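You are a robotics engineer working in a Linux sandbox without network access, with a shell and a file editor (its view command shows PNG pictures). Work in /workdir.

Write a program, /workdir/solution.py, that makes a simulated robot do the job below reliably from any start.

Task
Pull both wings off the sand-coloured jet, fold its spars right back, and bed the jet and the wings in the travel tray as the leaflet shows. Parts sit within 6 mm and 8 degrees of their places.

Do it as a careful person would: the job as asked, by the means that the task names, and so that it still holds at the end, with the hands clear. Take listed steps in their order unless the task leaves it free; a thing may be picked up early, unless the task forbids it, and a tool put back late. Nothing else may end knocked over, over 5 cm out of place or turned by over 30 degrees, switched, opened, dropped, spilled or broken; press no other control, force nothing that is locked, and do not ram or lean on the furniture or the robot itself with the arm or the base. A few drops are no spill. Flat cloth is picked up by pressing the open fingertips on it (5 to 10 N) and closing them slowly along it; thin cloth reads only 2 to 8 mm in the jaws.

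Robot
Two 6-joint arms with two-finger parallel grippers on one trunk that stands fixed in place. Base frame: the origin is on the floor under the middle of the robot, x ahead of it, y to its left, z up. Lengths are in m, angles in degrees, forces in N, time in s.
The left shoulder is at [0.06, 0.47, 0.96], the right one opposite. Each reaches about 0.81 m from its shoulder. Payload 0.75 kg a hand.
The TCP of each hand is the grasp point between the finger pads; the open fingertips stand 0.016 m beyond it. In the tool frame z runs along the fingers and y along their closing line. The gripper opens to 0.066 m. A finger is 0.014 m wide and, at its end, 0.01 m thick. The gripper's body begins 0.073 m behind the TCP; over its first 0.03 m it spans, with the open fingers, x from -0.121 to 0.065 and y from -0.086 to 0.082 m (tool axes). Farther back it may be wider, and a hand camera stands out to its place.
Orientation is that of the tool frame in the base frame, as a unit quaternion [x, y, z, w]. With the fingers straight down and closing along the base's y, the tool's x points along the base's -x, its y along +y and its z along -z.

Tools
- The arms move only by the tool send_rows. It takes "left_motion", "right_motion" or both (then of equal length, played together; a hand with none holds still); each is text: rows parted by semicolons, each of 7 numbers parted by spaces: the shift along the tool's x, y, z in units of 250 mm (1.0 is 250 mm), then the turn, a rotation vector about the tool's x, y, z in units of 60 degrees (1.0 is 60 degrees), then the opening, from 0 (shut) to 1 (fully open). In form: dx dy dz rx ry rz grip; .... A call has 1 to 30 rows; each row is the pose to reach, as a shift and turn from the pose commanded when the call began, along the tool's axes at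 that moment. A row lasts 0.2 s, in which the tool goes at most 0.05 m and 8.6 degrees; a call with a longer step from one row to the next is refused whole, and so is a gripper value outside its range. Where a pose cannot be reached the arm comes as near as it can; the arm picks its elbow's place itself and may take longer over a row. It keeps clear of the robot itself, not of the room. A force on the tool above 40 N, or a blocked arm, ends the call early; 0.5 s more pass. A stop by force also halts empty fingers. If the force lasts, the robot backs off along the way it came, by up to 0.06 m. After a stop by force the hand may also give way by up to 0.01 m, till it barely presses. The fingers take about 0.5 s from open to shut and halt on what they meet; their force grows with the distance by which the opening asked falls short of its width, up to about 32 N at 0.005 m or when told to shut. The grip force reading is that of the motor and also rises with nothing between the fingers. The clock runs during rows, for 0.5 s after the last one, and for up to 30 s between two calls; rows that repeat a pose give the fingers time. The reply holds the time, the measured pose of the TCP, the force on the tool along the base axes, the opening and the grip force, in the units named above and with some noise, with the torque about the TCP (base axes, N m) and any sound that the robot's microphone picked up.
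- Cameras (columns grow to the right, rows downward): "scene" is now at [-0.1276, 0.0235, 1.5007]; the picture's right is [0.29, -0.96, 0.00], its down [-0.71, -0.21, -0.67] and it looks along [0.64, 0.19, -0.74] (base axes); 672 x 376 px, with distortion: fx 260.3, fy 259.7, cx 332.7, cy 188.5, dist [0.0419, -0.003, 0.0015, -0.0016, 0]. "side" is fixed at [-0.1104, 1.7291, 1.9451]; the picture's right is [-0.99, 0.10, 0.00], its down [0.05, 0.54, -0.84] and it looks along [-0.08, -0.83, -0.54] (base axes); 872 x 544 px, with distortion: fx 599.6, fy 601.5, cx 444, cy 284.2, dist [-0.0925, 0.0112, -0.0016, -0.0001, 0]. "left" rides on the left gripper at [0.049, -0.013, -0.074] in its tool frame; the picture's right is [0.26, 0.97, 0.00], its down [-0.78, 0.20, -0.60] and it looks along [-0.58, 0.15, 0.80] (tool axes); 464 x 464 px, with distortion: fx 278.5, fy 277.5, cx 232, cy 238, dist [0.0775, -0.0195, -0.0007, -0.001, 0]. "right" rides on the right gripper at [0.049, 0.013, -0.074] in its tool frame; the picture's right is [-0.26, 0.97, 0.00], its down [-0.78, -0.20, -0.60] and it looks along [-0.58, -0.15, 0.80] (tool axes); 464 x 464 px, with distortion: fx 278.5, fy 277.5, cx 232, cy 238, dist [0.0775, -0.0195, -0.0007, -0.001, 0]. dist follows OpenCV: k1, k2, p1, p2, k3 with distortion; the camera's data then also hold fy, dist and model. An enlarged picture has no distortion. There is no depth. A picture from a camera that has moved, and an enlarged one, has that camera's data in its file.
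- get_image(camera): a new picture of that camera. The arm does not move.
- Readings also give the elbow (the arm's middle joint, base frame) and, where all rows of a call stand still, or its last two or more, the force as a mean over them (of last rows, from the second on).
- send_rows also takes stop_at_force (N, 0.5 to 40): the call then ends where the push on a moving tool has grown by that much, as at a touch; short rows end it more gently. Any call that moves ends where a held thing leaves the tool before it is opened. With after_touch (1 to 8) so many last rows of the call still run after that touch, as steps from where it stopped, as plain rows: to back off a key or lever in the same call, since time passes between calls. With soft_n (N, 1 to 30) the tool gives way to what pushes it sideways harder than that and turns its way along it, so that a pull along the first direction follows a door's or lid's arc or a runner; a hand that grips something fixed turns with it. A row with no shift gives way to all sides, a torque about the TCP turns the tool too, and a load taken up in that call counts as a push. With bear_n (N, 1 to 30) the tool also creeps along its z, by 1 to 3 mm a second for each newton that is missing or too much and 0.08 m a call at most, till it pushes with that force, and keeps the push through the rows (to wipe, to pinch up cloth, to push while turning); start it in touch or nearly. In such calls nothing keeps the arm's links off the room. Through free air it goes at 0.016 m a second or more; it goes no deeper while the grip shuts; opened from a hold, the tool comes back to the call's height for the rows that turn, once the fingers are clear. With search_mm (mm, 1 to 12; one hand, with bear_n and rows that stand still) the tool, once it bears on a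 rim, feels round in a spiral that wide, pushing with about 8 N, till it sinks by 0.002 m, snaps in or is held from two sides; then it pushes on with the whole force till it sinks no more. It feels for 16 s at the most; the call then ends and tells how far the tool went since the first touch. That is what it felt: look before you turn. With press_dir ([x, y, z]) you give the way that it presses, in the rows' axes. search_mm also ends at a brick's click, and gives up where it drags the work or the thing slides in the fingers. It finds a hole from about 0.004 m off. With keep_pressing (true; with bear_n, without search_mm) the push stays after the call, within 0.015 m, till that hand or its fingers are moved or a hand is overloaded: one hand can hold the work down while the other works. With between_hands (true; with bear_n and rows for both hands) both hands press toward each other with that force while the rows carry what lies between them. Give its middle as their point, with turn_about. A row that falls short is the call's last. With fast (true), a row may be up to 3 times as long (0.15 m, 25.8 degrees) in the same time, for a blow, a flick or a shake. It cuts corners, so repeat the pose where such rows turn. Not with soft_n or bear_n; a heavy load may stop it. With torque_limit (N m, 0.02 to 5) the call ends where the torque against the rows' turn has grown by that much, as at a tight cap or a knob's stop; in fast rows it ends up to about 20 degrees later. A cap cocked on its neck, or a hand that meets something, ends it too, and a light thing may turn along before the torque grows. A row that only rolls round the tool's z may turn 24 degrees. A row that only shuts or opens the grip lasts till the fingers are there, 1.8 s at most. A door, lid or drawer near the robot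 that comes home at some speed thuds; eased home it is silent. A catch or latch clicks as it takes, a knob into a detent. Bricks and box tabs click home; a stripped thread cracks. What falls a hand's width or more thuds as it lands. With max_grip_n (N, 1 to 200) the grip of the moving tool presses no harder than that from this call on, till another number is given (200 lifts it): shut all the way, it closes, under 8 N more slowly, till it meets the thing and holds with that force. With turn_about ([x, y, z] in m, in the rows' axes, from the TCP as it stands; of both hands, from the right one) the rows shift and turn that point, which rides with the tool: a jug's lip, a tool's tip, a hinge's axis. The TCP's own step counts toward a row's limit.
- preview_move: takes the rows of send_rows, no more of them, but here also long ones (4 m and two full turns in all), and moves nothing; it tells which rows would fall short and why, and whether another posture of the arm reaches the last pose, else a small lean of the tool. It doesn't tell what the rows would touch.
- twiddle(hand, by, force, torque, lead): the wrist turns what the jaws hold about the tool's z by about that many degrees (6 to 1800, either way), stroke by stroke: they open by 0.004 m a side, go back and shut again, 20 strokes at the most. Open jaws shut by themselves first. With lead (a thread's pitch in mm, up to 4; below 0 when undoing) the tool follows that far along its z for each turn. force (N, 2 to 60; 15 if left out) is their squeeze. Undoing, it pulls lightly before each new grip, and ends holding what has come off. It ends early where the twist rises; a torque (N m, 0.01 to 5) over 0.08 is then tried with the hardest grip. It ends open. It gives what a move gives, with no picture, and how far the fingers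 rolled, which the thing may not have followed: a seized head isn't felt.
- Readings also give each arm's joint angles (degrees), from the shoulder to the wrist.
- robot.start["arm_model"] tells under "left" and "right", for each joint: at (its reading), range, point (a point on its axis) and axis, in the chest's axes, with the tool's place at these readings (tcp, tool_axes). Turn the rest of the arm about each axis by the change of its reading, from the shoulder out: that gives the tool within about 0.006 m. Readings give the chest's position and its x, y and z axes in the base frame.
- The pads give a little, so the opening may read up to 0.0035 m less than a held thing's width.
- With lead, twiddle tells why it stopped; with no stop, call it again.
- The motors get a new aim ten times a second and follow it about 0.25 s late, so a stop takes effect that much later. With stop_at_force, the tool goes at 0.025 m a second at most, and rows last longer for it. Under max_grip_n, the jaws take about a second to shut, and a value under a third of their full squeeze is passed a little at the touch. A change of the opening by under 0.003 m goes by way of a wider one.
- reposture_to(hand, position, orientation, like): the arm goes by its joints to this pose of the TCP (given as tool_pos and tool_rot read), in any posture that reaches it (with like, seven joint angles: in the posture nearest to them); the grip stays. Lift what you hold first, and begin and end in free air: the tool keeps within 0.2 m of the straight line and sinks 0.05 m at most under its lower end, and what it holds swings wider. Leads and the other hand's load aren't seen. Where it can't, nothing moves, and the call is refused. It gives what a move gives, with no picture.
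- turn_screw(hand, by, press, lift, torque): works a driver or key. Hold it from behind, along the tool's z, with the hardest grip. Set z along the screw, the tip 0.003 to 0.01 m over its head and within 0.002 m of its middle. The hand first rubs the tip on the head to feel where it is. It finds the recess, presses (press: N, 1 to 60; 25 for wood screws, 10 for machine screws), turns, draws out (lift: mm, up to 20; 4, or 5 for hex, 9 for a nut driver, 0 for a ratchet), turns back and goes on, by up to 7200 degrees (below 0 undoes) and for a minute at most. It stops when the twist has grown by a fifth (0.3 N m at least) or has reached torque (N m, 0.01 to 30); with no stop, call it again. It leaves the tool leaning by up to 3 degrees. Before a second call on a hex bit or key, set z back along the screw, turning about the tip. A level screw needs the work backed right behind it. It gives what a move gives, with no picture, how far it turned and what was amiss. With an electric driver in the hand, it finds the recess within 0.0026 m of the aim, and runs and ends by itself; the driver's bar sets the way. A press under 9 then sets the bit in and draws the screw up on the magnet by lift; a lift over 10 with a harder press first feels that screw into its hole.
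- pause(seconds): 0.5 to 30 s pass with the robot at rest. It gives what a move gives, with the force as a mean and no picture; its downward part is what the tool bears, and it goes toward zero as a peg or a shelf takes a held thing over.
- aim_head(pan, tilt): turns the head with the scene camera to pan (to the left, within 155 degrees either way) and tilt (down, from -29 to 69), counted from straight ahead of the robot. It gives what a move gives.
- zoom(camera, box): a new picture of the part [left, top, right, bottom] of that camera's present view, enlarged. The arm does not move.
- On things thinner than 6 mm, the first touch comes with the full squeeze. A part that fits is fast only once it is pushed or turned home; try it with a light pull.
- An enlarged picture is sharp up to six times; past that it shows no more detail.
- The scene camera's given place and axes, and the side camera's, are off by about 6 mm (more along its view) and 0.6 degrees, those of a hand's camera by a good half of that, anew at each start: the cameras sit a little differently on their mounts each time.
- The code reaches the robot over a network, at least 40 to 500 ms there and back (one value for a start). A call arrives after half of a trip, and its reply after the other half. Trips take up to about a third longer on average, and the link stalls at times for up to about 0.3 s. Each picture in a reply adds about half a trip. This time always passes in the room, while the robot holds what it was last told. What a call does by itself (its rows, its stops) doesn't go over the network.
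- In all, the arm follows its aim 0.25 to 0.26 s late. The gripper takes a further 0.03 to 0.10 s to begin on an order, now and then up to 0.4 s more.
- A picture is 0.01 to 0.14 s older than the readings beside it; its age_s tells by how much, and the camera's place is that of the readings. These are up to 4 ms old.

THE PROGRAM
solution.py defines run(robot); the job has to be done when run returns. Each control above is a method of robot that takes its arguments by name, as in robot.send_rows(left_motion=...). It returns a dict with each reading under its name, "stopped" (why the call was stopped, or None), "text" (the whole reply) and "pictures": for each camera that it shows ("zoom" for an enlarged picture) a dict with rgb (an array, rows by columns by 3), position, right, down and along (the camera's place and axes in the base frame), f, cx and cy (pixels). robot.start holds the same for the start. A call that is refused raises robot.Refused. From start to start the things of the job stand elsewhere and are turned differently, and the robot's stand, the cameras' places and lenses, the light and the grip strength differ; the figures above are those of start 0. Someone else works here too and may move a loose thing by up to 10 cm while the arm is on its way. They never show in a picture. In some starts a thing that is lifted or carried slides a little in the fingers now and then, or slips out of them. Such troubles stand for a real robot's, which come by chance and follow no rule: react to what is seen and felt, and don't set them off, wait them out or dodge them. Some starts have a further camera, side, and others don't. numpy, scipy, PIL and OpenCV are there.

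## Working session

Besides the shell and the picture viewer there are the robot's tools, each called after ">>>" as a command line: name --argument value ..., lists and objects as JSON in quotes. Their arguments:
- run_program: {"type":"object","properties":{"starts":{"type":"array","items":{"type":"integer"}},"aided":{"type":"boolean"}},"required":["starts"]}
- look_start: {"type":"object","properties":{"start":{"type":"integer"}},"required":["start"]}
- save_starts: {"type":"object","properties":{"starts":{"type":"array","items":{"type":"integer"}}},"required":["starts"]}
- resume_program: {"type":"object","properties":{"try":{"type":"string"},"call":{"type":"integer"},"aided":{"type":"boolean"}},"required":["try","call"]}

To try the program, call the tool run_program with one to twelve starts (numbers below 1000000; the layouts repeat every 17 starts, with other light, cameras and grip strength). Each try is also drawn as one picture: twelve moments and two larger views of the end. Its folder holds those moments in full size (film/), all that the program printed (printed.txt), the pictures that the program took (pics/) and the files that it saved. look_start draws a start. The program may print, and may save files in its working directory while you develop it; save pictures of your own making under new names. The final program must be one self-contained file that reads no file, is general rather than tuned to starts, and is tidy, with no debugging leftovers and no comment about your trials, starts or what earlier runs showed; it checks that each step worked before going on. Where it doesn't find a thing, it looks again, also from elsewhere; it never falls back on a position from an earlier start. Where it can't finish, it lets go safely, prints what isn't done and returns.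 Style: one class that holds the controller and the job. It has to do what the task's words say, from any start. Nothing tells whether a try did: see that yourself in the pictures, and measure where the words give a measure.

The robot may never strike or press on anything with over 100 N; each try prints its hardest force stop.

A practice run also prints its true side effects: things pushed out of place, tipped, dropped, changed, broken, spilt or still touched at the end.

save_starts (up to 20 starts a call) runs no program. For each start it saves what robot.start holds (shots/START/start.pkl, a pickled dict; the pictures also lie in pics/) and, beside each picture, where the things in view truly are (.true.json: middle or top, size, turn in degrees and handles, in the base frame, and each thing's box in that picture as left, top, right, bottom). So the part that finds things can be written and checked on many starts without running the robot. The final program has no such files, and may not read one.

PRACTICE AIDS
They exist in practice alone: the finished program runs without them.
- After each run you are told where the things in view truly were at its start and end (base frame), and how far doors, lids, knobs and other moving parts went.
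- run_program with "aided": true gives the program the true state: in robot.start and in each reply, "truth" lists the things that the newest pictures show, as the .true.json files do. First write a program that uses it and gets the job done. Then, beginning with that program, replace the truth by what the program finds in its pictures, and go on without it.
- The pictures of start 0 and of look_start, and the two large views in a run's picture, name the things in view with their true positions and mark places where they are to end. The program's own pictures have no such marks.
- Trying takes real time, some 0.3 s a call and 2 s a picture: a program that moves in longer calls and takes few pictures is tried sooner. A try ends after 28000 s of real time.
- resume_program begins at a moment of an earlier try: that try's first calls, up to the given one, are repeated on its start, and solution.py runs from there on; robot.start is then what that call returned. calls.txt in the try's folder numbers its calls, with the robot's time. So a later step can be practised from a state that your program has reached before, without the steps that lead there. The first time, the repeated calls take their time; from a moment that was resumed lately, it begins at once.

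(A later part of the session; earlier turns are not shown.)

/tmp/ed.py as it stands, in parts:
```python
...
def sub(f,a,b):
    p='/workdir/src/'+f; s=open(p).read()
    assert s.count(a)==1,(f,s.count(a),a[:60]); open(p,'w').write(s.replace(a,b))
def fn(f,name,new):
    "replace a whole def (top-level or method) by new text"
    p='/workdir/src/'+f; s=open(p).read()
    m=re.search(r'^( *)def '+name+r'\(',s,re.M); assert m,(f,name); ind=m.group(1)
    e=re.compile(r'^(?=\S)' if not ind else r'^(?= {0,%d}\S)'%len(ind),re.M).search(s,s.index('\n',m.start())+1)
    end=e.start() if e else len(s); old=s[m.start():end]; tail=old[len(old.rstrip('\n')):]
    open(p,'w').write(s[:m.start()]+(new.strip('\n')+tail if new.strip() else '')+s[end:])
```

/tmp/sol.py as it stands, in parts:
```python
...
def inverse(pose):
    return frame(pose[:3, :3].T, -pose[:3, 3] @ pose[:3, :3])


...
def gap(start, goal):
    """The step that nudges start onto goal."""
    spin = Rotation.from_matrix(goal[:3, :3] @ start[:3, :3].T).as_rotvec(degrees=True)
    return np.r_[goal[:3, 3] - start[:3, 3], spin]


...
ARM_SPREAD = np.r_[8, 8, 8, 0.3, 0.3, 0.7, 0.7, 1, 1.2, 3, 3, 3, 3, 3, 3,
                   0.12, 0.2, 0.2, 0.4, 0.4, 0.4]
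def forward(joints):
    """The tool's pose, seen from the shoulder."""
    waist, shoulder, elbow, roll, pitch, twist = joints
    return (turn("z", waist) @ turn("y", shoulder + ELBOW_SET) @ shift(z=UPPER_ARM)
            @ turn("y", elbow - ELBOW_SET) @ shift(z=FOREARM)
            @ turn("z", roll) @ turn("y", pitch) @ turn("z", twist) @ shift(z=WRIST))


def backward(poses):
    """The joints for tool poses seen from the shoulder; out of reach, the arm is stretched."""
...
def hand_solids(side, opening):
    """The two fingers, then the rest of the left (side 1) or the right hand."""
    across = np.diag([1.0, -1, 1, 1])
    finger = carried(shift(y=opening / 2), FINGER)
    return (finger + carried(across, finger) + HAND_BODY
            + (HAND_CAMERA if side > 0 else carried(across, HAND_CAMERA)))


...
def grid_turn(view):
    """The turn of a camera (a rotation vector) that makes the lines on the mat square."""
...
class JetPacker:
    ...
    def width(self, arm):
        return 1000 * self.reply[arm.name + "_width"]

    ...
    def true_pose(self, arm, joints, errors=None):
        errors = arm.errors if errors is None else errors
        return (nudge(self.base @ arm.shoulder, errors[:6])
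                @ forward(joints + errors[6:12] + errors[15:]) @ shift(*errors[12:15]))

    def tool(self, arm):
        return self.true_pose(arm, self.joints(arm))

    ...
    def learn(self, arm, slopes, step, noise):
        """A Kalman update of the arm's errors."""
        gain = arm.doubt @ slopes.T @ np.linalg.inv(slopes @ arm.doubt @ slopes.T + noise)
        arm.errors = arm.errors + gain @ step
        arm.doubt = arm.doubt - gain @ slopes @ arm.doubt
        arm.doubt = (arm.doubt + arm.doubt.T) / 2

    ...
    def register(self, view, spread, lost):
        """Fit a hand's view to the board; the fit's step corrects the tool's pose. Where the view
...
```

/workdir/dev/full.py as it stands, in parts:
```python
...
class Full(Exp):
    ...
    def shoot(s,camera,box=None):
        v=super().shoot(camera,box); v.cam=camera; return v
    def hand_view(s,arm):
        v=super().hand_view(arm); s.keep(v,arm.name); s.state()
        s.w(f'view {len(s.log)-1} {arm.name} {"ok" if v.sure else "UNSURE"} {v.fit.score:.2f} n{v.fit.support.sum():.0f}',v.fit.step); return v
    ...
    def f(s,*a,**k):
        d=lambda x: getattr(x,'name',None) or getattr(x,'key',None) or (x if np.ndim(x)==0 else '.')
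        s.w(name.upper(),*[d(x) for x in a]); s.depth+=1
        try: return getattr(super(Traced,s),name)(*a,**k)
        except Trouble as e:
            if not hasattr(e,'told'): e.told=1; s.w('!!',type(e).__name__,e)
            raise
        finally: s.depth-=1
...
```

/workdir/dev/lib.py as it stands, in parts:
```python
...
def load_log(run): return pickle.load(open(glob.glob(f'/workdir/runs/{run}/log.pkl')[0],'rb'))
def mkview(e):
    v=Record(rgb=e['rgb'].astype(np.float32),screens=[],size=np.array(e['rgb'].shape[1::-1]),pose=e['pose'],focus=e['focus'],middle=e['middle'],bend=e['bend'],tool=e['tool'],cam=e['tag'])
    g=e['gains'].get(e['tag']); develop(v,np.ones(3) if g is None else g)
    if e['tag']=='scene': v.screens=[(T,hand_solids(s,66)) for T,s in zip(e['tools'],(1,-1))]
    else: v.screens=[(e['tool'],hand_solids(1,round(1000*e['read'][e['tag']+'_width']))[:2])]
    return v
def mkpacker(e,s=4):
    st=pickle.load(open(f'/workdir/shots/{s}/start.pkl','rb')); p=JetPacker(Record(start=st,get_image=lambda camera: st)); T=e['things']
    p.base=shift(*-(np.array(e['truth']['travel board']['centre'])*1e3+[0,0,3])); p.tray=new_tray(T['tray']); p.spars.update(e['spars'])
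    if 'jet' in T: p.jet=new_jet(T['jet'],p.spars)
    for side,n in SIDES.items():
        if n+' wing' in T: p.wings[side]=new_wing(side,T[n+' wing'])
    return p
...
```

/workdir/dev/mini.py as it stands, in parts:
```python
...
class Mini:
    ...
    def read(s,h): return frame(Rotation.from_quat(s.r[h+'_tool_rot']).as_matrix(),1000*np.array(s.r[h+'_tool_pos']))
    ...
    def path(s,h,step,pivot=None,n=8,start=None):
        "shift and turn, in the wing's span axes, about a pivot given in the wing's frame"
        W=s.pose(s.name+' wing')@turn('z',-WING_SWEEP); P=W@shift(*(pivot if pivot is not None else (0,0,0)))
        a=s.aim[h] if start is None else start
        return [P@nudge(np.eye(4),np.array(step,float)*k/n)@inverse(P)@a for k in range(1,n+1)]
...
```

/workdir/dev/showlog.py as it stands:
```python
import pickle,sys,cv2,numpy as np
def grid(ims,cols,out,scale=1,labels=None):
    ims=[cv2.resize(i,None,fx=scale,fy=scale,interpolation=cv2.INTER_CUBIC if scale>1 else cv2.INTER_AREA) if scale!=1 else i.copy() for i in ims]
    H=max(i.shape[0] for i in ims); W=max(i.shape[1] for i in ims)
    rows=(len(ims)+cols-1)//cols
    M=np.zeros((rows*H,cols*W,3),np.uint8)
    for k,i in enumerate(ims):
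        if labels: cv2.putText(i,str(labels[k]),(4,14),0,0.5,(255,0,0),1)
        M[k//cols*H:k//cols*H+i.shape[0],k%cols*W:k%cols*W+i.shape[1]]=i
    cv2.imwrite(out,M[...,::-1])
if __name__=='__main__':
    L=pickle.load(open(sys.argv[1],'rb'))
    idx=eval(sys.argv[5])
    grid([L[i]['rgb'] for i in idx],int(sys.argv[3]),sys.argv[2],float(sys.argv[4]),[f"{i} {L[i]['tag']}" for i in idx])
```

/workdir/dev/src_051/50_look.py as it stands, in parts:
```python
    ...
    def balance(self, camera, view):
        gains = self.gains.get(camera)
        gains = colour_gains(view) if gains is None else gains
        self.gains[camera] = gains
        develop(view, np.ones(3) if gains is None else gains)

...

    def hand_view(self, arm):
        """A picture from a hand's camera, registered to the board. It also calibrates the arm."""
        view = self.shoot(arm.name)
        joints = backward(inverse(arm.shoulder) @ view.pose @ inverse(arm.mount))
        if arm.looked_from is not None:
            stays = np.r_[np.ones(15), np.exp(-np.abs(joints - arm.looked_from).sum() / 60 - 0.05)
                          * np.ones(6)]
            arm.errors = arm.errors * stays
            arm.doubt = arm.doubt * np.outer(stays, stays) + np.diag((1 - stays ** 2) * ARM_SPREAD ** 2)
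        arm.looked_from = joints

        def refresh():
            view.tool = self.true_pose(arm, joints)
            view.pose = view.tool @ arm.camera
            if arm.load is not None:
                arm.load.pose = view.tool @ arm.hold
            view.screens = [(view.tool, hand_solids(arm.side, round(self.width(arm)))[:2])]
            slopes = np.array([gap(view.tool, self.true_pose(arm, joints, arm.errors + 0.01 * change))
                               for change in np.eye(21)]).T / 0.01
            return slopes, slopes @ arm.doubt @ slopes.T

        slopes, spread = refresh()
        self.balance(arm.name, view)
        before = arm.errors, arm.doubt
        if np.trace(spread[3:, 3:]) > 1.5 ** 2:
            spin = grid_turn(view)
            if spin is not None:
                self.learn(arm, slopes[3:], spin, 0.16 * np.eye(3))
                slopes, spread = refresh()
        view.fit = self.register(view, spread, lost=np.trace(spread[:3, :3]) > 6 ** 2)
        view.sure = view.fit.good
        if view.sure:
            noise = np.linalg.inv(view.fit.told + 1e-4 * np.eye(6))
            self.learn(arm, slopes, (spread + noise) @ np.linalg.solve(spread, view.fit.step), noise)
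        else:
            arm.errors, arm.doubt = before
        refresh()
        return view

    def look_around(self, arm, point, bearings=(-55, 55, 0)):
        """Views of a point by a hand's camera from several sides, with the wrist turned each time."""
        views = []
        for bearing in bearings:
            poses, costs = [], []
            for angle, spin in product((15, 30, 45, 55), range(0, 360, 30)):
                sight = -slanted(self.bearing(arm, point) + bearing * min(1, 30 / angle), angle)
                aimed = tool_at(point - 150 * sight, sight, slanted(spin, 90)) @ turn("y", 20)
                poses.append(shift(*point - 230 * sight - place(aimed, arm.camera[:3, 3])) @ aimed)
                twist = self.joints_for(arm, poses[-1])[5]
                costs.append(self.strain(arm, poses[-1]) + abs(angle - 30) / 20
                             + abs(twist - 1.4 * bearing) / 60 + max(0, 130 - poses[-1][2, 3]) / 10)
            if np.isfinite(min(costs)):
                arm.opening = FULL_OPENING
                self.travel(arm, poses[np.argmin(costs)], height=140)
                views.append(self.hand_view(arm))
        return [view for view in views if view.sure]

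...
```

```bash
cd /workdir && awk '{n=$0; sub(/^\[ */,"",n); n=n+0; if((n>=0&&n<=46)||(n>=270&&n<=333)||(n>=412&&n<=430)) print}' runs/051_start115/res.txt | grep " view " | sed 's/  */ /g' | cut -c1-100; echo; for r in runs/05[12]_*; do echo -n "$(basename $r): "; for a in left right; do echo -n "$a $(grep -c "view [0-9]* $a UNSURE" $r/res.txt)/$(grep -c "view [0-9]* $a" $r/res.txt) "; done; echo; done
```

```text
[ 16 22s] view 5 right ok 0.96 n327 [-8.4 -6.7 9.6 -0.1 0.1 -0. ]
[ 20 40s] view 6 right ok 0.60 n219 [10.1 -6. 0.3 0.1 -0.5 -0.2]
[ 23 53s] view 7 right ok 0.81 n268 [ 3.3 -7.3 3. 0.2 -1.5 0.2]
[ 28 69s] view 8 left ok 0.83 n243 [ -1.7 -14.2 7.2 -0. -0.1 -0.1]
[ 32 85s] view 9 left ok 0.79 n267 [-2.3 -1.6 0.7 -0.1 -0.1 -0. ]
[ 35 95s] view 10 left ok 0.81 n189 [-2. 0.6 -1.3 0.1 0.1 -0.1]
[ 42 114s] view 13 left ok 0.76 n348 [ 0.5 -0.7 -1.1 0.2 0.3 0.1]
[ 46 130s] view 14 left ok 0.89 n192 [-0.2 -1. 0.2 -0.4 -0. 0.1]
[272 639s] view 91 right UNSURE 0.28 n99 [ 1.8 0. 0.7 -0. -0.3 0.3]
[275 643s] view 92 right UNSURE 0.29 n55 [-1.5 0.3 0.4 0.1 0.1 0.1]
[282 654s] view 93 right ok 0.41 n27 [-3. 1. -1.4 0.2 0.4 -0. ]
[285 663s] view 94 right UNSURE 0.25 n19 [ 0. 0.9 1.4 0.3 0.1 -0.3]
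[295 676s] view 96 right UNSURE 0.23 n10 [ 0.3 0.8 1.7 0.3 0. -0.2]
[300 683s] view 97 right UNSURE 0.18 n7 [ 0.7 0.8 1.2 0.2 -0.1 -0.1]
[306 691s] view 98 right UNSURE 0.18 n7 [ 0.8 0.6 1.3 0.2 -0.1 -0.1]
[308 692s] view 99 right UNSURE 0.17 n7 [ 0.9 0.6 1.2 0.2 -0.2 -0.1]
[311 696s] view 100 right UNSURE 0.19 n8 [ 0.7 0.8 1.2 0.2 -0.1 -0.2]
[320 710s] view 101 right UNSURE 0.31 n51 [-0.4 1.7 2.3 0.4 0.2 -0.2]
[329 731s] view 105 right ok 0.76 n380 [ 1.6 -3.1 -0.9 -0.9 0.1 -0.2]
[333 745s] view 106 right UNSURE 0.40 n192 [ 0.2 -1.4 0.5 -0.3 -0.9 0.6]
[412 920s] view 128 right ok 0.44 n203 [ 0.8 -1.2 0.2 -0.3 -0.9 0.3]
[415 939s] view 129 right UNSURE 0.14 n42 [-0.3 -0.9 -1. -0.2 -0. 0.2]
[417 942s] view 130 right UNSURE 0.07 n12 [-1.2 -0.9 -1.2 -0.2 0.2 0.1]
[422 950s] view 131 right UNSURE 0.26 n16 [-2.2 -0.4 -1.8 -0.1 0.4 -0.1]
[424 954s] view 132 right UNSURE 0.37 n23 [ 2.5 -0.8 -1. -0.1 -0.7 0.6]
[429 960s] view 134 right UNSURE 0.29 n11 [ 2.3 -1.1 -1.7 -0.1 -0.5 0.1]

051_start115: left 0/45 right 74/100 
051_start120: left 6/36 right 7/33 
051_start121: left 5/22 right 16/32 
051_start122: left 2/35 right 11/38 
051_start124: left 7/34 right 13/31 
051_start126: left 5/23 right 12/37 
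051_start128: left 5/45 right 12/30 
051_start129: left 4/35 right 2/34 
051_start130: left 15/89 right 12/33 
051_start134: left 5/45 right 3/21 
051_start136: left 10/97 right 15/45 
051_start48: left 8/106 right 11/61 
052_start134: left 2/43 right 21/50 
052_start151: left 3/39 right 30/61 
052_start153: left 7/53 right 20/44 
052_start168: left 2/42 right 24/50 
052_start170: left 10/75 right 20/60 
052_start185: left 0/45 right 17/42 
052_start187: left 8/109 right 14/48 
052_start202: left 10/62 right 18/55 
052_start204: left 8/63 right 19/41 
052_start219: left 5/60 right 15/47 
052_start221: left 6/84 right 22/49 
052_start236: left 5/43 right 16/47 
```

```bash
cd /workdir && cat dev/lib.py; cat dev/t71.py | head -30; grep -h "view [0-9]* .* UNSURE" runs/05[12]_*/res.txt runs/04[578]_*/res.txt | awk '{for(i=1;i<=NF;i++) if($i=="UNSURE"){s=$(i+1); n=substr($(i+2),2)}; tot=(s>0)?n/s:0; b=(tot>400)?"400+":(tot>200)?"200+":(tot>100)?"100+":(tot>60)?"60+":"<60"; c[b]++} END{for(k in c) print k,c[k]}'
```

```text
import glob,pickle,sys,time,json
for f in sorted(glob.glob('/workdir/src/*.py')): pass
_src=''.join(open(f).read() for f in sorted(glob.glob('/workdir/src/*.py')))
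open('/tmp/sol.py','w').write(_src); exec(compile(_src,'/tmp/sol.py','exec'))
np.set_printoptions(precision=2, suppress=True, linewidth=200)
from showlog import grid
def things(t): return {x['name']:x for x in (t if isinstance(t,list) else t['things'])}
def overlay(view,items,S=1,gamma=0.8):
    im=(255*(np.clip(view.rgb,0,255)/255)**gamma).astype(np.uint8)
    if S!=1: im=cv2.resize(im,None,fx=S,fy=S,interpolation=cv2.INTER_CUBIC)
    for groups,pose,col in items:
        for g in groups:
            for u in project(view,place(pose,g.points)): cv2.circle(im,tuple(np.round(((u+.5)*S-.5)*16).astype(int)),14,col,-1,cv2.LINE_AA,4)
    return im
def make_fake(s,L):
    st=pickle.load(open(f'/workdir/shots/{s}/start.pkl','rb'))
    class R:
        start=st
        def aim_head(self,**k): return L[0]['read']
    class P(JetPacker):
        queue=[]
        def shoot(self,camera,box=None):
            p=L[self.queue.pop(0)]; self.reply=p['read']; return read_view(p)
    return P(R())
def load_log(run): return pickle.load(open(glob.glob(f'/workdir/runs/{run}/log.pkl')[0],'rb'))
def mkview(e):
    v=Record(rgb=e['rgb'].astype(np.float32),screens=[],size=np.array(e['rgb'].shape[1::-1]),pose=e['pose'],focus=e['focus'],middle=e['middle'],bend=e['bend'],tool=e['tool'],cam=e['tag'])
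    g=e['gains'].get(e['tag']); develop(v,np.ones(3) if g is None else g)
    if e['tag']=='scene': v.screens=[(T,hand_solids(s,66)) for T,s in zip(e['tools'],(1,-1))]
    else: v.screens=[(e['tool'],hand_solids(1,round(1000*e['read'][e['tag']+'_width']))[:2])]
    return v
def mkpacker(e,s=4):
    st=pickle.load(open(f'/workdir/shots/{s}/start.pkl','rb')); p=JetPacker(Record(start=st,get_image=lambda camera: st)); T=e['things']
    p.base=shift(*-(np.array(e['truth']['travel board']['centre'])*1e3+[0,0,3])); p.tray=new_tray(T['tray']); p.spars.update(e['spars'])
    if 'jet' in T: p.jet=new_jet(T['jet'],p.spars)
    for side,n in SIDES.items():
        if n+' wing' in T: p.wings[side]=new_wing(side,T[n+' wing'])
    return p
def true_of(e,name):
    t=e['truth'].get('sand-coloured '+name); B=np.array(e['truth']['travel board']['centre'])*1e3+[0,0,3]
    return (np.array(t['centre'])*1e3-B,t['yaw']+90,t['tilt']) if t else None
from lib import *
import re
rows=[]; 
for r in sorted(glob.glob('/workdir/runs/04[578]_start*')):
    fs=sorted(glob.glob(r+'/state_*'),key=lambda f:int(f.split('_')[-1][:-4]))
    if not fs: continue
    d=pickle.load(open(fs[-1],'rb')); R=open(r+'/res.txt').read().split('\n')
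    # picks on the mat: height of the lowest fingertip corner when closed
    hs={'left':[], 'right':[]}; cur=None
    for k,l in enumerate(R):
        m=re.search(r'PICK (left|right) (\w+) wing \((-?\d+), (-?\d+), (-?\d+), (-?\d+)\)',l)
        if m: cur=[m.group(1),int(m.group(5)),None]
        m=re.search(r'follow .* wing \[ *(\S+) +(\S+) +(\S+) *\] h\S+ t(\S+)',l)
        if m and cur: cur[2]=(float(m.group(3)),float(m.group(4)))
        m=re.search(r'jaws 0.0 -> (\S+) gf \S+ tool \[ *(\S+) +(\S+) +(\S+) *\]',l)
        if m and cur:
            if cur[2] and abs(cur[2][0]-2.7)<1.2 and cur[2][1]<2:
                p=np.radians(cur[1]); ok=not any('!!' in x for x in R[k:k+5])
                hs[cur[0]].append(f'{float(m.group(4))-16*np.cos(p)-5*abs(np.sin(p)):.1f}'+('' if ok else '!'))
            cur=None
    for a in d['arms']:
        g=gap(a.mount,a.camera); rows.append(np.r_[a.side,g[:3],a.errors[12:15]])
        print(r[14:].replace('_start',' '),a.name[0],g[:3].round(1),a.errors[12:15].round(1),' '.join(hs[a.name]))
rows=np.array(rows)
for s in (1,-1):
    q=rows[(rows[:,0]==s)&(np.abs(rows[:,1:4]).sum(1)>0)]; print(s,len(q),q.mean(0),q.std(0))
400+ 211
100+ 35
60+ 37
200+ 42
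<60 1049
```

```bash
cd /workdir && for r in runs/04[578]_* runs/05[12]_*; do [ -f $r/res.txt ] && grep -h "view [0-9]* .* UNSURE" $r/res.txt | awk -v r=$(basename $r) '{for(i=1;i<=NF;i++) if($i=="UNSURE"){s=$(i+1); n=substr($(i+2),2); a=$(i-1); v=$(i-2)}; tot=(s>0)?n/s:0; if(tot>150) o=o" "substr(a,1,1) v":"s} END{if(o!="") print r,o}'; done | cut -c1-220
```

```text
045_start32  l24:0.26
045_start34  l10:0.35
047_start37  r7:0.19
047_start41  r7:0.22
047_start48  l9:0.40 l10:0.39 l12:0.47 l13:0.40 l15:0.54 l16:0.54 l26:0.40 l27:0.39 l29:0.47 l30:0.41 l32:0.53 l33:0.53 l43:0.40 l44:0.38 l46:0.47 l47:0.40 l49:0.53 l50:0.53 l60:0.40 l61:0.39 l63:0.47 l64:0.40 l66:0.53 l
047_start66  l24:0.29 l144:0.10 l145:0.09 l146:0.21 l147:0.09 r148:0.14 l163:0.24 r167:0.25 r170:0.32
047_start83  r7:0.12 r44:0.34 r156:0.27 r192:0.35 r193:0.38
048_start109  r7:0.17 r69:0.34
048_start115  l74:0.17 l76:0.37 r78:0.03 r79:0.03 l101:0.17 l113:0.18 l121:0.05 l126:0.33 l130:0.15 l133:0.33 r134:0.09 r135:0.01 l258:0.33 l259:0.29 l262:0.32 l263:0.30 l266:0.36 l267:0.30 l270:0.34 l271:0.29 l274:0.33 
048_start37  r7:0.19
048_start48  l9:0.43 l10:0.43 l12:0.49 l13:0.45
051_start115  r91:0.28 r92:0.29 r101:0.31 r106:0.40 r107:0.23 r113:0.17 r118:0.40 r129:0.14 r130:0.07 r147:0.34 r163:0.14 r164:0.14 r178:0.39 r179:0.38 r188:0.21 r208:0.25 r215:0.20
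051_start121  r7:0.18
051_start48  l8:0.55 l9:0.07 l10:0.12 l12:0.50 l13:0.44
052_start202  r7:0.35 l24:0.28
052_start236  r7:0.17
```

```bash
cd /workdir/dev && cat > t78.py <<'E'
from lib import *
import re
run=sys.argv[1]; L=load_log(run); T=open(f'/workdir/runs/{run}/res.txt').read()
ids=[int(x) for x in sys.argv[2].split(',')]
for i in ids:
    e=L[i]; v=mkview(e); p=mkpacker(e)
    for a,l in zip(p.arms,e['loads']):
        if l: a.load=[t for t in (p.jet,*p.wings.values()) if t is not None and t.name==l][0]
    small=np.diag([4.]*3+[.25]*3); big=np.diag([49.]*3+[1.]*3)
    t=time.time(); f0=p.register(v,small,False); f1=p.register(v,big,False); t1=time.time(); f2=p.register(v,big,True)
    print(i,e['tag'],f'tool {v.tool[:3,3].round()} small {f0.score:.2f} n{len(f0.support)}',f'| big {f1.score:.2f}',f1.step.round(1),f'| lost {f2.score:.2f} {f2.good}',f2.step.round(1),f'{time.time()-t1:.1f}s')
E
timeout 550 python3 t78.py 051_start115 5,6,7,91,92,101,105,106,107,113,118,128,129,130,147,163,164,178,188,208,215
```

```text
5 right tool [ -96. -128.  143.] small 0.93 n361 | big 0.93 [ 0.   0.2  0.1 -0.1  0.  -0. ] | lost 0.93 True [ 0.   0.2  0.1 -0.1  0.  -0. ] 2.4s
6 right tool [ -52. -235.  124.] small 0.64 n377 | big 0.82 [-3.4 -5.   3.9 -0.  -2.   0.1] | lost 0.82 True [-3.4 -5.   3.9 -0.  -2.   0.1] 2.9s
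7 right tool [ -77. -209.  139.] small 0.83 n326 | big 0.83 [-0.3  0.1 -0.2 -0.  -0.1 -0. ] | lost 0.83 True [-0.3  0.1 -0.2 -0.  -0.1 -0. ] 2.3s
91 right tool [-154.   50.   97.] small 0.28 n354 | big 0.28 [ 1.8 -0.5  0.8  0.2 -0.1  0.3] | lost 0.63 True [ 6.9  0.7  1.2 -0.5 -0.4  0.3] 1.7s
92 right tool [-148.   50.   50.] small 0.30 n186 | big 0.31 [-1.9 -0.3  1.3  0.3  1.   0.3] | lost 0.63 False [ 7.4  0.7  0.9 -0.5 -0.4  0.2] 1.7s
101 right tool [  59. -108.   79.] small 0.31 n163 | big 0.36 [-0.5 -0.2  4.7  0.5  0.8 -0.1] | lost 0.36 False [ 4.9 -0.1  5.6  0.1 -0.9 -0.4] 1.4s
105 right tool [-20. -54. 136.] small 0.82 n497 | big 0.82 [ 1.5  0.1  0.6 -0.1  0.4 -0. ] | lost 0.82 True [ 1.5  0.1  0.6 -0.1  0.4 -0. ] 2.7s
106 right tool [  49. -168.  144.] small 0.40 n479 | big 0.43 [-0.4 -3.2  3.1 -0.4 -1.2  0.3] | lost 0.87 True [ 2.7 -5.3  2.5 -0.  -1.6 -0.1] 3.2s
107 right tool [  46. -123.  114.] small 0.26 n316 | big 0.28 [-1.6 -1.4  2.8  1.  -0.2  0.4] | lost 0.77 True [ 5.  -0.9  4.6  0.4 -1.2  0.2] 2.0s
113 right tool [  55. -115.   74.] small 0.18 n162 | big 0.19 [-0.9  0.4  0.2 -0.6 -0.8 -0.6] | lost 0.72 False [ 5.1 -0.8  7.4  0.2 -0.8 -0.2] 2.0s
118 right tool [  48. -167.  143.] small 0.40 n481 | big 0.41 [-0.3 -2.2  2.5 -0.4 -0.9  0.6] | lost 0.87 True [ 2.9 -5.   2.6 -0.  -1.5 -0.1] 3.5s
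128 right tool [  47. -168.  143.] small 0.61 n450 | big 0.65 [-1.3 -0.8 -2.4  0.5 -0.6 -0.5] | lost 0.87 True [ 1.6 -3.8  2.4  0.2 -0.7 -0.4] 3.4s
129 right tool [-138.   44.   91.] small 0.14 n299 | big 0.18 [ 1.9 -1.2 -4.9  0.6 -0.2  0.8] | lost 0.63 False [  5.5 -12.4   1.6   0.5  -1.4   0.1] 1.0s
130 right tool [-141.   52.   45.] small 0.04 n174 | big 0.06 [ 2.   6.1 -5.8  0.1  0.5 -0.3] | lost 0.41 False [ 6.1 -4.4  0.7  0.8 -1.7  0.2] 0.9s
147 right tool [ -98. -128.  104.] small 0.36 n242 | big 0.35 [ 3.6 -0.9 -3.4  0.1  0.5  0.1] | lost 0.71 True [ 2.6  2.9  3.2  0.7 -0.8 -0.2] 2.4s
163 right tool [  48. -109.  117.] small 0.15 n397 | big 0.18 [ 1.2  4.2 -5.2 -0.2 -0.3 -0.7] | lost 0.79 True [ 4.4  1.   4.3  0.5 -0.8  0.1] 1.8s
164 right tool [  52. -106.   67.] small 0.15 n224 | big 0.17 [-2.7  2.6 -2.8  0.4 -1.5 -0.5] | lost 0.74 False [ 5.1  1.   3.9  0.6 -0.8  0.1] 1.9s
178 right tool [-108.   84.   90.] small 0.46 n354 | big 0.70 [-12.1   0.6   2.5  -0.4  -1.    0. ] | lost 0.70 False [-12.1   0.6   2.5  -0.4  -1.    0. ] 0.7s
188 right tool [  58. -112.   76.] small 0.24 n166 | big 0.24 [-0.3  0.3 -1.5 -0.2 -0.7 -0.9] | lost 0.76 False [ 4.9  1.1  6.6  0.2 -0.7 -0.3] 1.6s
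208 right tool [  53. -127.  101.] small 0.26 n267 | big 0.25 [ 1.5 -5.6 -4.3  0.7 -0.1 -0.4] | lost 0.77 True [ 4.7  1.   4.2  0.7 -0.8  0. ] 1.7s
215 right tool [  57. -116.   70.] small 0.20 n159 | big 0.23 [-3.7 -1.1 -1.2 -0.3 -1.  -1. ] | lost 0.79 True [ 3.   0.7  6.6  0.2 -0.4 -0.5] 1.6s
```

```bash
cd /workdir && cp -r src dev/src_052 && python3 - <<'E'
import sys; sys.path.insert(0,'dev')
from ed import sub,fn
fn('50_look.py','hand_view','''    def hand_view(self, arm):
        """A picture from a hand's camera, registered to the board, which calibrates the arm. Where
        much of the board shows but fits badly, the arm's errors are doubted and sought more widely."""
        view = self.shoot(arm.name)
        joints = backward(inverse(arm.shoulder) @ view.pose @ inverse(arm.mount))
        if arm.looked_from is not None:
            stays = np.r_[np.ones(15), np.full(6, np.exp(-np.abs(joints - arm.looked_from).sum() / 60 - 0.05))]
            arm.errors = arm.errors * stays
            arm.doubt = arm.doubt * np.outer(stays, stays) + np.diag((1 - stays ** 2) * ARM_SPREAD ** 2)
        arm.looked_from = joints

        def refresh():
            view.tool = self.true_pose(arm, joints)
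            view.pose = view.tool @ arm.camera
            if arm.load is not None:
                arm.load.pose = view.tool @ arm.hold
            view.screens = [(view.tool, hand_solids(arm.side, round(self.width(arm)))[:2])]
            slopes = np.array([gap(view.tool, self.true_pose(arm, joints, arm.errors + 0.01 * change))
                               for change in np.eye(21)]).T / 0.01
            return slopes, slopes @ arm.doubt @ slopes.T

        def attempt(errors, doubt):
            arm.errors, arm.doubt = errors, doubt
            slopes, spread = refresh()
            spin = grid_turn(view) if np.trace(spread[3:, 3:]) > 1.5 ** 2 else None
            if spin is not None:
                self.learn(arm, slopes[3:], spin, 0.16 * np.eye(3))
                slopes, spread = refresh()
            fit = self.register(view, spread, lost=np.trace(spread[:3, :3]) > 6 ** 2)
            noise = np.linalg.inv(fit.told + 1e-4 * np.eye(6))
            self.learn(arm, slopes, (spread + noise) @ np.linalg.solve(spread, fit.step), noise)
            fit.belief = arm.errors, arm.doubt
            return fit

        refresh()
        self.balance(arm.name, view)
        errors, doubt = arm.errors, arm.doubt
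        view.fit = attempt(errors, doubt)
        if view.fit.score < 0.7 and len(view.fit.support) > 120:
            wider = attempt(errors, doubt + np.diag(ARM_SPREAD ** 2) / 6)
            if wider.good and wider.support.sum() > 1.15 * view.fit.support.sum():
                view.fit = wider
        arm.errors, arm.doubt = view.fit.belief if view.fit.good else (errors, doubt)
        refresh()
        return view
''')
sub('50_look.py','return [view for view in views if view.sure]','return [view for view in views if view.fit.good]')
E
grep -n "\.sure" src/*.py dev/full.py dev/expbase.py; sed -i 's/v\.sure/v.fit.good/' dev/full.py
cat > dev/t79.py <<'E'
# replay the hand views of runs through the present hand_view
from lib import *
import re
for run in sys.argv[1:]:
    L=load_log(run); T=open(f'/workdir/runs/{run}/res.txt').read()
    old={int(m.group(1)):(m.group(3),float(m.group(4)),int(m.group(5))) for m in re.finditer(r'view (\d+) (\w+) (\w+) (\S+) n(\d+)',T)}
    fs=sorted(glob.glob(f'/workdir/runs/{run}/state_*'),key=lambda f:int(f.split('_')[-1][:-4]))
    S=[(int(f.split('_')[-1][:-4]),pickle.load(open(f,'rb'))) for f in fs]
    p=None; out=[]; t0=time.process_time(); st={'left':[],'right':[]}
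    for i,e in enumerate(L):
        if e['tag']=='scene' or 'tray' not in e['things']: continue
        q=mkpacker(e); d=([d for n,d in S if n<=e['n']] or [S[0][1]])[-1]
        if p is None:
            p=q
            for a,b in zip(p.arms,S[0][1]['arms']): a.mount,a.camera=b.mount,b.camera
        p.base=d['base']; p.tray,p.jet,p.wings=q.tray,q.jet,q.wings; p.gains=dict(e['gains']); p.reply=e['read']
        a=p.left if e['tag']=='left' else p.right
        for b,l in zip(p.arms,e['loads']):
            b.load=[t for t in (p.jet,*p.wings.values()) if t is not None and t.name==l][0] if l else None
        if a.load is not None: a.hold=inverse(e['tool'])@a.load.pose
        raw=a.shoulder@forward(p.joints(a))@a.mount
        p.shoot=lambda c: Record(rgb=e['rgb'].astype(np.float32),screens=[],size=np.array(e['rgb'].shape[1::-1]),pose=raw,focus=e['focus'],middle=e['middle'],bend=e['bend'])
        v=p.hand_view(a); dd=gap(e['pose'],v.pose); o=old[i]; n=len(v.fit.support)
        st[a.name].append((n,o[0]=='ok',o[1],v.fit.good,v.fit.score,np.linalg.norm(dd[:3])))
        if np.linalg.norm(dd[:3])>3 and n>120 and e['n']>36: out.append(f"{a.name[0]}{i}:{o[1]:.2f}{'' if o[0]=='ok' else '?'}>{v.fit.score:.2f}{'' if v.fit.good else '?'}({np.linalg.norm(dd[:3]):.0f})")
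    s=''
    for k,r in st.items():
        r=np.array(r,float); b=r[r[:,0]>120]
        s+=f' {k[0]} n{len(b)} ok {b[:,1].sum():.0f}>{b[:,3].sum():.0f} sc {b[:,2].mean():.2f}>{b[:,4].mean():.2f}'
    print(run.replace('_start','_'),s,f'{time.process_time()-t0:.0f}s',' '.join(out[:12]),len(out),flush=True)
E
cd dev; (timeout 560 python3 t79.py 051_start115 051_start121 052_start202 052_start236 > /tmp/a.txt 2>&1 &  timeout 560 python3 t79.py 051_start48 047_start83 052_start151 > /tmp/b.txt 2>&1; wait); cat /tmp/a.txt /tmp/b.txt
```

```text
dev/full.py:19:        s.w(f'view {len(s.log)-1} {arm.name} {"ok" if v.sure else "UNSURE"} {v.fit.score:.2f} n{v.fit.support.sum():.0f}',v.fit.step); return v
051_115  l n34 ok 34>34 sc 0.81>0.81 r n38 ok 17>38 sc 0.46>0.77 35s r91:0.28?>0.64(6) r92:0.29?>0.65(7) r101:0.31?>0.75(6) r106:0.40?>0.87(6) r107:0.23?>0.77(5) r108:0.18?>0.70(6) r113:0.17?>0.74(6) r118:0.40?>0.87(6) r128:0.44>0.87(5) r129:0.14?>0.83(6) r130:0.07?>0.56(6) r139:0.33?>0.67(5) 26
051_121  l n9 ok 9>9 sc 0.75>0.75 r n5 ok 4>5 sc 0.71>0.83 14s  0
052_202  l n40 ok 39>39 sc 0.78>0.78 r n14 ok 13>14 sc 0.75>0.79 22s  0
052_236  l n30 ok 30>30 sc 0.80>0.80 r n13 ok 12>13 sc 0.71>0.76 21s  0
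051_48  l n90 ok 85>85 sc 0.72>0.72 r n36 ok 36>36 sc 0.77>0.77 82s l13:0.44?>0.44?(3) 1
047_83  l n65 ok 65>65 sc 0.82>0.82 r n19 ok 13>19 sc 0.63>0.80 43s r44:0.34?>0.65(10) r125:0.57>0.87(13) r156:0.27?>0.83(9) r157:0.35?>0.77(10) r166:0.61>0.68(5) r170:0.68>0.69(4) r180:0.64>0.64(4) r192:0.35?>0.80(10) r193:0.38?>0.78(10) 9
052_151  l n30 ok 30>30 sc 0.80>0.80 r n14 ok 14>14 sc 0.81>0.81 16s  0
```

```bash
cd /workdir/dev; R=$(cd ../runs; for r in 04[578]_* 05[12]_*; do [ -f $r/log.pkl ] && [ -f $r/res.txt ] && ls $r/state_* >/dev/null 2>&1 && echo $r; done); echo $R | wc -w; A=$(echo "$R" | awk 'NR%2'); Bb=$(echo "$R" | awk '!(NR%2)'); (timeout 1500 python3 t79.py $A > /tmp/a.txt 2>&1 & timeout 1500 python3 t79.py $Bb > /tmp/b.txt 2>&1; wait); cat /tmp/a.txt /tmp/b.txt | sort | cut -c1-230
```

```text
59
Still running in the background as job /tmp/bash_jobs.1000/58a998f4faaa (pid 7577).
```

```bash
cat /tmp/bash_jobs.1000/58a998f4faaa/rc 2>/dev/null; wc -l /tmp/a.txt /tmp/b.txt; pgrep -af t79 | cut -c1-60
```

```text
0
  30 /tmp/a.txt
  29 /tmp/b.txt
  59 total
```

```bash
cat /tmp/a.txt /tmp/b.txt | sort | awk '{ if ($NF!="0") print; else c++ } END{print c, "runs without differences"}' | cut -c1-260; cat /tmp/a.txt /tmp/b.txt | awk '{split($5,a,">"); split($11,b,">"); n+=substr($3,2)+substr($9,2); o+=a[1]+b[1]; w+=a[2]+b[2]} END{print n,o,w}'
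```

```text
045_34  l n42 ok 41>42 sc 0.78>0.79 r n8 ok 8>8 sc 0.76>0.76 27s l10:0.35?>0.74(9) 1
047_66  l n58 ok 52>56 sc 0.76>0.80 r n13 ok 10>11 sc 0.62>0.63 41s l144:0.10?>0.47(11) l145:0.09?>0.51?(10) l146:0.21?>0.72(10) l147:0.09?>0.47(8) l163:0.24?>0.59(8) r170:0.32?>0.43(17) 6
047_83  l n65 ok 65>65 sc 0.82>0.82 r n19 ok 13>19 sc 0.63>0.80 36s r44:0.34?>0.65(10) r125:0.57>0.87(13) r156:0.27?>0.83(9) r157:0.35?>0.77(10) r166:0.61>0.68(5) r170:0.68>0.69(4) r180:0.64>0.64(4) r192:0.35?>0.80(10) r193:0.38?>0.78(10) 9
048_109  l n10 ok 10>10 sc 0.75>0.75 r n12 ok 9>9 sc 0.64>0.65 32s r60:0.78>0.51(3) r70:0.78>0.90(6) r71:0.89>0.91(4) r86:0.10?>0.36?(4) r90:0.85>0.51(4) r95:0.72>0.35?(4) r96:0.65>0.34?(4) 7
048_115  l n83 ok 56>25 sc 0.55>0.41 r n35 ok 24>24 sc 0.57>0.56 182s l74:0.17?>0.54(14) l75:0.16?>0.21?(15) l76:0.37?>0.17?(12) l77:0.41>0.22?(16) l101:0.17?>0.21?(25) l102:0.48>0.59(18) l103:0.81>0.35?(21) l104:0.55>0.26?(15) l113:0.18?>0.25?(13) l114:0.44>0
048_48  l n113 ok 109>109 sc 0.74>0.74 r n57 ok 57>56 sc 0.73>0.71 93s l10:0.43?>0.43?(8) l13:0.45?>0.44?(9) r144:0.72>0.24?(5) 3
051_115  l n34 ok 34>34 sc 0.81>0.81 r n38 ok 17>38 sc 0.46>0.77 36s r91:0.28?>0.64(6) r92:0.29?>0.65(7) r101:0.31?>0.75(6) r106:0.40?>0.87(6) r107:0.23?>0.77(5) r108:0.18?>0.70(6) r113:0.17?>0.74(6) r118:0.40?>0.87(6) r128:0.44>0.87(5) r129:0.14?>0.83(6) r130
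051_48  l n90 ok 85>85 sc 0.72>0.72 r n36 ok 36>36 sc 0.77>0.77 85s l13:0.44?>0.44?(3) 1
51 runs without differences
3041 2946 2952
```

```bash
cd /workdir/dev; sed -e "s#^from lib import \*#from lib import *\n_o={}; exec(compile(''.join(open(f).read() for f in sorted(glob.glob('/workdir/dev/src_052/*.py'))),'o','exec'),_o); JetPacker.hand_view=_o['JetPacker'].hand_view#" t79.py > t79o.py; (timeout 400 python3 t79o.py 048_start109 047_start66 > /tmp/a.txt 2>&1 & timeout 400 python3 t79o.py 048_start48 > /tmp/b.txt 2>&1; wait); cat /tmp/a.txt /tmp/b.txt | cut -c1-260
```

```text
048_109  l n10 ok 10>10 sc 0.75>0.75 r n10 ok 7>7 sc 0.59>0.59 12s  0
047_66  l n58 ok 52>52 sc 0.76>0.77 r n13 ok 10>10 sc 0.62>0.62 15s  0
048_48  l n113 ok 109>109 sc 0.74>0.74 r n57 ok 57>56 sc 0.73>0.71 22s l10:0.43?>0.43?(8) l13:0.45?>0.44?(9) r144:0.72>0.24?(5) 3
```

```bash
cd /workdir/dev; sed -e "s#^        st\[a.name\].append#        if a.name=='right': print(i,e['n'],'old',o,'new',f'{v.fit.score:.2f} N{n}',v.fit.good,'step',v.fit.step.round(1),'diff',dd.round(1),'tool',v.tool[:3,3].round(),e['loads'][1])\n        st[a.name].append#" t79.py > t79v.py; timeout 400 python3 t79v.py 048_start109 | sed 's/  */ /g' | cut -c1-170
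```

```text
5 17 old ('ok', 0.96, 352) new 0.97 N363 True step [ 4. -1.2 -0.6 -0.1 -0. -0.2] diff [ 0. -0. 0. 0. 0. 0.] tool [ -82. -132. 136.] None
6 21 old ('ok', 0.62, 168) new 0.60 N281 True step [ 3.6 -15.7 -10.8 -1. -0.2 -0.5] diff [-0.1 0.2 0. -0. -0. -0. ] tool [ -45. -217. 132.] None
7 24 old ('UNSURE', 0.17, 57) new 0.86 N313 True step [-6.8 1.3 0.6 -0. -0.3 0.1] diff [-9.4 -0.4 -0.9 -0.7 0.1 -0.1] tool [ -84. -205. 137.] None
33 107 old ('ok', 0.71, 70) new 0.73 N100 True step [-8.2 2. -4.8 0.7 0.9 1.1] diff [-0.8 1.1 2.3 -0. 0.3 -0.1] tool [-216. 16. 116.] None
34 109 old ('ok', 0.84, 38) new 0.87 N45 True step [-0.3 0.3 -0.9 0.1 0.1 0. ] diff [-0.4 1.5 1.9 -0.1 0.3 -0.2] tool [-175. 24. 86.] None
35 115 old ('ok', 0.7, 27) new 0.68 N37 True step [-0.7 0.6 -0.4 0.1 0. 0.2] diff [-0.6 2. 1.9 -0. 0.3 -0.2] tool [-160. 33. 73.] jet
37 119 old ('ok', 0.71, 37) new 0.72 N55 True step [-0.3 0.3 -0.3 -0. -0. 0.2] diff [-0.5 2.1 1.7 -0.1 0.2 -0.2] tool [-155. 33. 114.] jet
39 122 old ('ok', 0.95, 49) new 0.97 N51 True step [-2.2 -0.8 -3.2 -0.4 0.5 0.1] diff [-0.6 1.6 1.1 -0.3 0.1 -0.2] tool [-94. -75. 114.] jet
41 125 old ('UNSURE', 0.24, 6) new 0.25 N23 False step [ 0.8 0.1 0.8 0.1 -0.2 -0. ] diff [-2.3 4.4 1.9 -0.4 0.2 -0.2] tool [ -42. -196. 116.] jet
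43 128 old ('UNSURE', 0.15, 5) new 0.75 N34 True step [-1.4 -0.3 -2.2 -0.2 0.5 -0. ] diff [-3.8 5.9 1. -0.7 0.8 -0.3] tool [ -2. -334. 116.] jet
45 131 old ('UNSURE', 0.17, 5) new 0.75 N28 False step [ 0.4 -0.1 -0.3 -0.1 0.1 -0.1] diff [-3.8 6.5 1. -0.6 0.8 -0.3] tool [ 5. -360. 112.] jet
48 142 old ('UNSURE', 0.3, 9) new 0.89 N26 False step [ 2.4 -2.6 -1.9 -0.4 0. -0.4] diff [-3.8 6.2 1.6 -0.6 0.8 -0.3] tool [ 4. -356. 88.] jet
60 181 old ('ok', 0.78, 205) new 0.51 N267 True step [ 1.3 -1.7 -3.3 -0.3 -0.1 0.1] diff [-0.9 3.3 0.2 -0.3 -0.3 -0.1] tool [-132. 49. 85.] None
61 183 old ('ok', 0.75, 82) new 0.75 N112 True step [ 0.8 -1.7 -0. 0. 0.1 0.1] diff [-0.6 1.2 0.7 -0.4 -0. -0.3] tool [-130. 67. 49.] None
62 189 old ('ok', 0.82, 44) new 0.82 N52 True step [ 0.2 -0.8 -0.7 -0.1 0.1 -0.1] diff [-0.5 1.1 0.5 -0.4 -0.1 -0.2] tool [-125. 85. 50.] port wing
63 191 old ('ok', 0.73, 30) new 0.74 N30 False step [-0.1 -1.5 -2. -0.3 0.2 -0.1] diff [-0.8 2. 2.5 -0.1 -0.4 -0.1] tool [-102. -82. 74.] port wing
65 198 old ('UNSURE', 0.47, 15) new 0.48 N32 False step [ 0.8 -0.1 0. 0. -0. -0.2] diff [-1.1 2.1 2.1 -0.1 -0.4 -0. ] tool [-102. -79. 51.] port wing
66 201 old ('UNSURE', 0.46, 15) new 0.45 N32 False step [ 0.7 0. 0.2 0. -0. -0.2] diff [-0.7 2. 1.6 -0.1 -0.4 -0.1] tool [-102. -78. 50.] port wing
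69 217 old ('UNSURE', 0.34, 159) new 0.78 N502 True step [ 0.5 2.4 -1.4 0.1 0.3 0.2] diff [ 0. 1.4 1.4 -0.2 -0.9 -0. ] tool [-179. -65. 137.] None
70 220 old ('ok', 0.78, 189) new 0.90 N197 True step [ 5. 4.7 7.8 0.2 -0.3 -0.2] diff [ 1.7 4.7 3. -1.2 0.1 0.5] tool [ -84. -182. 140.] None
71 222 old ('ok', 0.89, 107) new 0.91 N132 True step [-1.8 0.3 -1.9 -0. 0.1 0.2] diff [-0.6 3.7 -0.2 -1.1 -0.1 0.3] tool [ -91. -114. 112.] None
72 224 old ('ok', 0.78, 69) new 0.81 N91 True step [-0.2 0.5 -0.1 -0. -0.2 0. ] diff [-1. 3.1 -0.6 -1.1 -0.3 0.4] tool [ -97. -100. 68.] None
73 229 old ('ok', 0.85, 44) new 0.85 N49 True step [ 1. -0.1 0.5 0.1 -0. -0.1] diff [-1. 3.3 -0.3 -1.1 -0.3 0.4] tool [-96. -92. 62.] port wing
74 231 old ('ok', 0.74, 58) new 0.72 N83 True step [ 0.2 -0.1 0.8 0. 0. 0. ] diff [-0.6 2.8 0.2 -1.1 -0.2 0.3] tool [-98. -80. 70.] port wing
76 234 old ('ok', 0.98, 34) new 0.99 N36 True step [ 0.4 -0. 0.1 0. -0. -0.1] diff [-0.1 2.3 0.4 -1.1 -0.1 0.3] tool [-97. -81. 44.] port wing
77 239 old ('ok', 0.84, 54) new 0.87 N64 True step [ 0.1 -0. 0.3 0. 0. 0. ] diff [-0.4 2.7 0.7 -0.9 -0.2 0.3] tool [-93. -94. 77.] None
86 262 old ('UNSURE', 0.1, 15) new 0.36 N166 False step [-2.8 3.4 2.6 0.3 0.4 0.2] diff [ 0.2 3. 2.6 -0.6 0.1 0.1] tool [-46. -6. 164.] None
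87 264 old ('UNSURE', 0.08, 7) new 0.37 N113 False step [-3. 3.2 2.8 0.3 0.4 0.2] diff [ 0.6 3.1 2.9 -0.6 -0.1 0.2] tool [-33. 25. 152.] None
88 267 old ('UNSURE', 0.06, 5) new 0.31 N97 False step [10.5 0.8 5.2 0.2 -0.6 -1.1] diff [ 0.3 3.2 3. -0.6 -0. 0. ] tool [-28. 45. 139.] None
89 277 old ('UNSURE', 0.28, 21) new 0.33 N92 False step [10.5 0.5 5.4 0.3 -0.6 -1. ] diff [ 0.4 3.1 2.8 -0.6 -0. 0. ] tool [-26. 59. 133.] starboard wing
90 280 old ('ok', 0.85, 93) new 0.51 N123 True step [-0.9 0.2 -3.3 -0.2 0.1 0.2] diff [-1.1 4. 0.3 -0. -0.4 -0.1] tool [-122. 76. 52.] starboard wing
91 287 old ('ok', 0.8, 98) new 0.78 N124 True step [ 0.2 -3.8 -1.6 -0.6 0.1 -0.1] diff [-0.6 1.3 -0. -0.3 -0.2 -0.1] tool [-141. 54. 51.] None
95 296 old ('ok', 0.72, 205) new 0.35 N300 False step [ 1. 0. -2.1 -0.2 0.1 0.1] diff [ 2.7 2.1 1.6 -0.3 -0.7 -0.6] tool [-132. 71. 86.] None
96 299 old ('ok', 0.65, 88) new 0.34 N142 False step [ 1.1 0. -2.1 -0. 0.2 -0. ] diff [ 3.3 1.7 1.1 -0.3 -0.8 -0.5] tool [-112. 83. 52.] None
97 306 old ('ok', 0.7, 51) new 0.35 N77 False step [ 0.8 0.7 -2.2 -0. 0.1 0.2] diff [ 3. 1.5 1.6 -0.4 -0.7 -0.7] tool [-102. 96. 52.] starboard wing
98 308 old ('ok', 0.76, 33) new 0.73 N40 True step [-2.2 0.4 -1.1 -0. 0.6 0. ] diff [ 0.1 3. 2. -1.1 0.3 -0.3] tool [ 56. -99. 69.] starboard wing
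100 318 old ('UNSURE', 0.82, 20) new 0.64 N27 False step [-0.5 -0.7 0.1 0. 0.1 0. ] diff [-0.1 2.7 1.5 -1. 0.2 -0.4] tool [ 55. -95. 47.] starboard wing
101 321 old ('UNSURE', 0.79, 17) new 0.61 N24 False step [-0.4 -0.4 -0.1 -0. 0.1 -0. ] diff [ 0.1 2.8 1.2 -1. 0.2 -0.4] tool [ 56. -94. 49.] starboard wing
102 330 old ('UNSURE', 0.76, 19) new 0.68 N24 False step [-0.4 0. -0.1 0. 0.2 -0. ] diff [ 0.3 2.9 1.5 -1. 0.1 -0.5] tool [ 56. -94. 50.] starboard wing
103 332 old ('UNSURE', 0.8, 18) new 0.63 N24 False step [-0.5 -0.4 -0.1 -0. 0.2 0. ] diff [ 0.5 3. 1.3 -0.9 0.1 -0.5] tool [ 56. -94. 49.] starboard wing
104 341 old ('ok', 0.72, 77) new 0.76 N106 True step [-1.1 -1. 0.3 -0. 0.2 0.3] diff [-0.4 1.5 2. -0.7 0.3 -0.4] tool [ 53. -116. 76.] None
048_109 l n10 ok 10>10 sc 0.75>0.75 r n12 ok 9>9 sc 0.64>0.65 30s r60:0.78>0.51(3) r70:0.78>0.90(6) r71:0.89>0.91(4) r86:0.10?>0.36?(4) r90:0.85>0.51(4) r95:0.72>0.35?(4)
```

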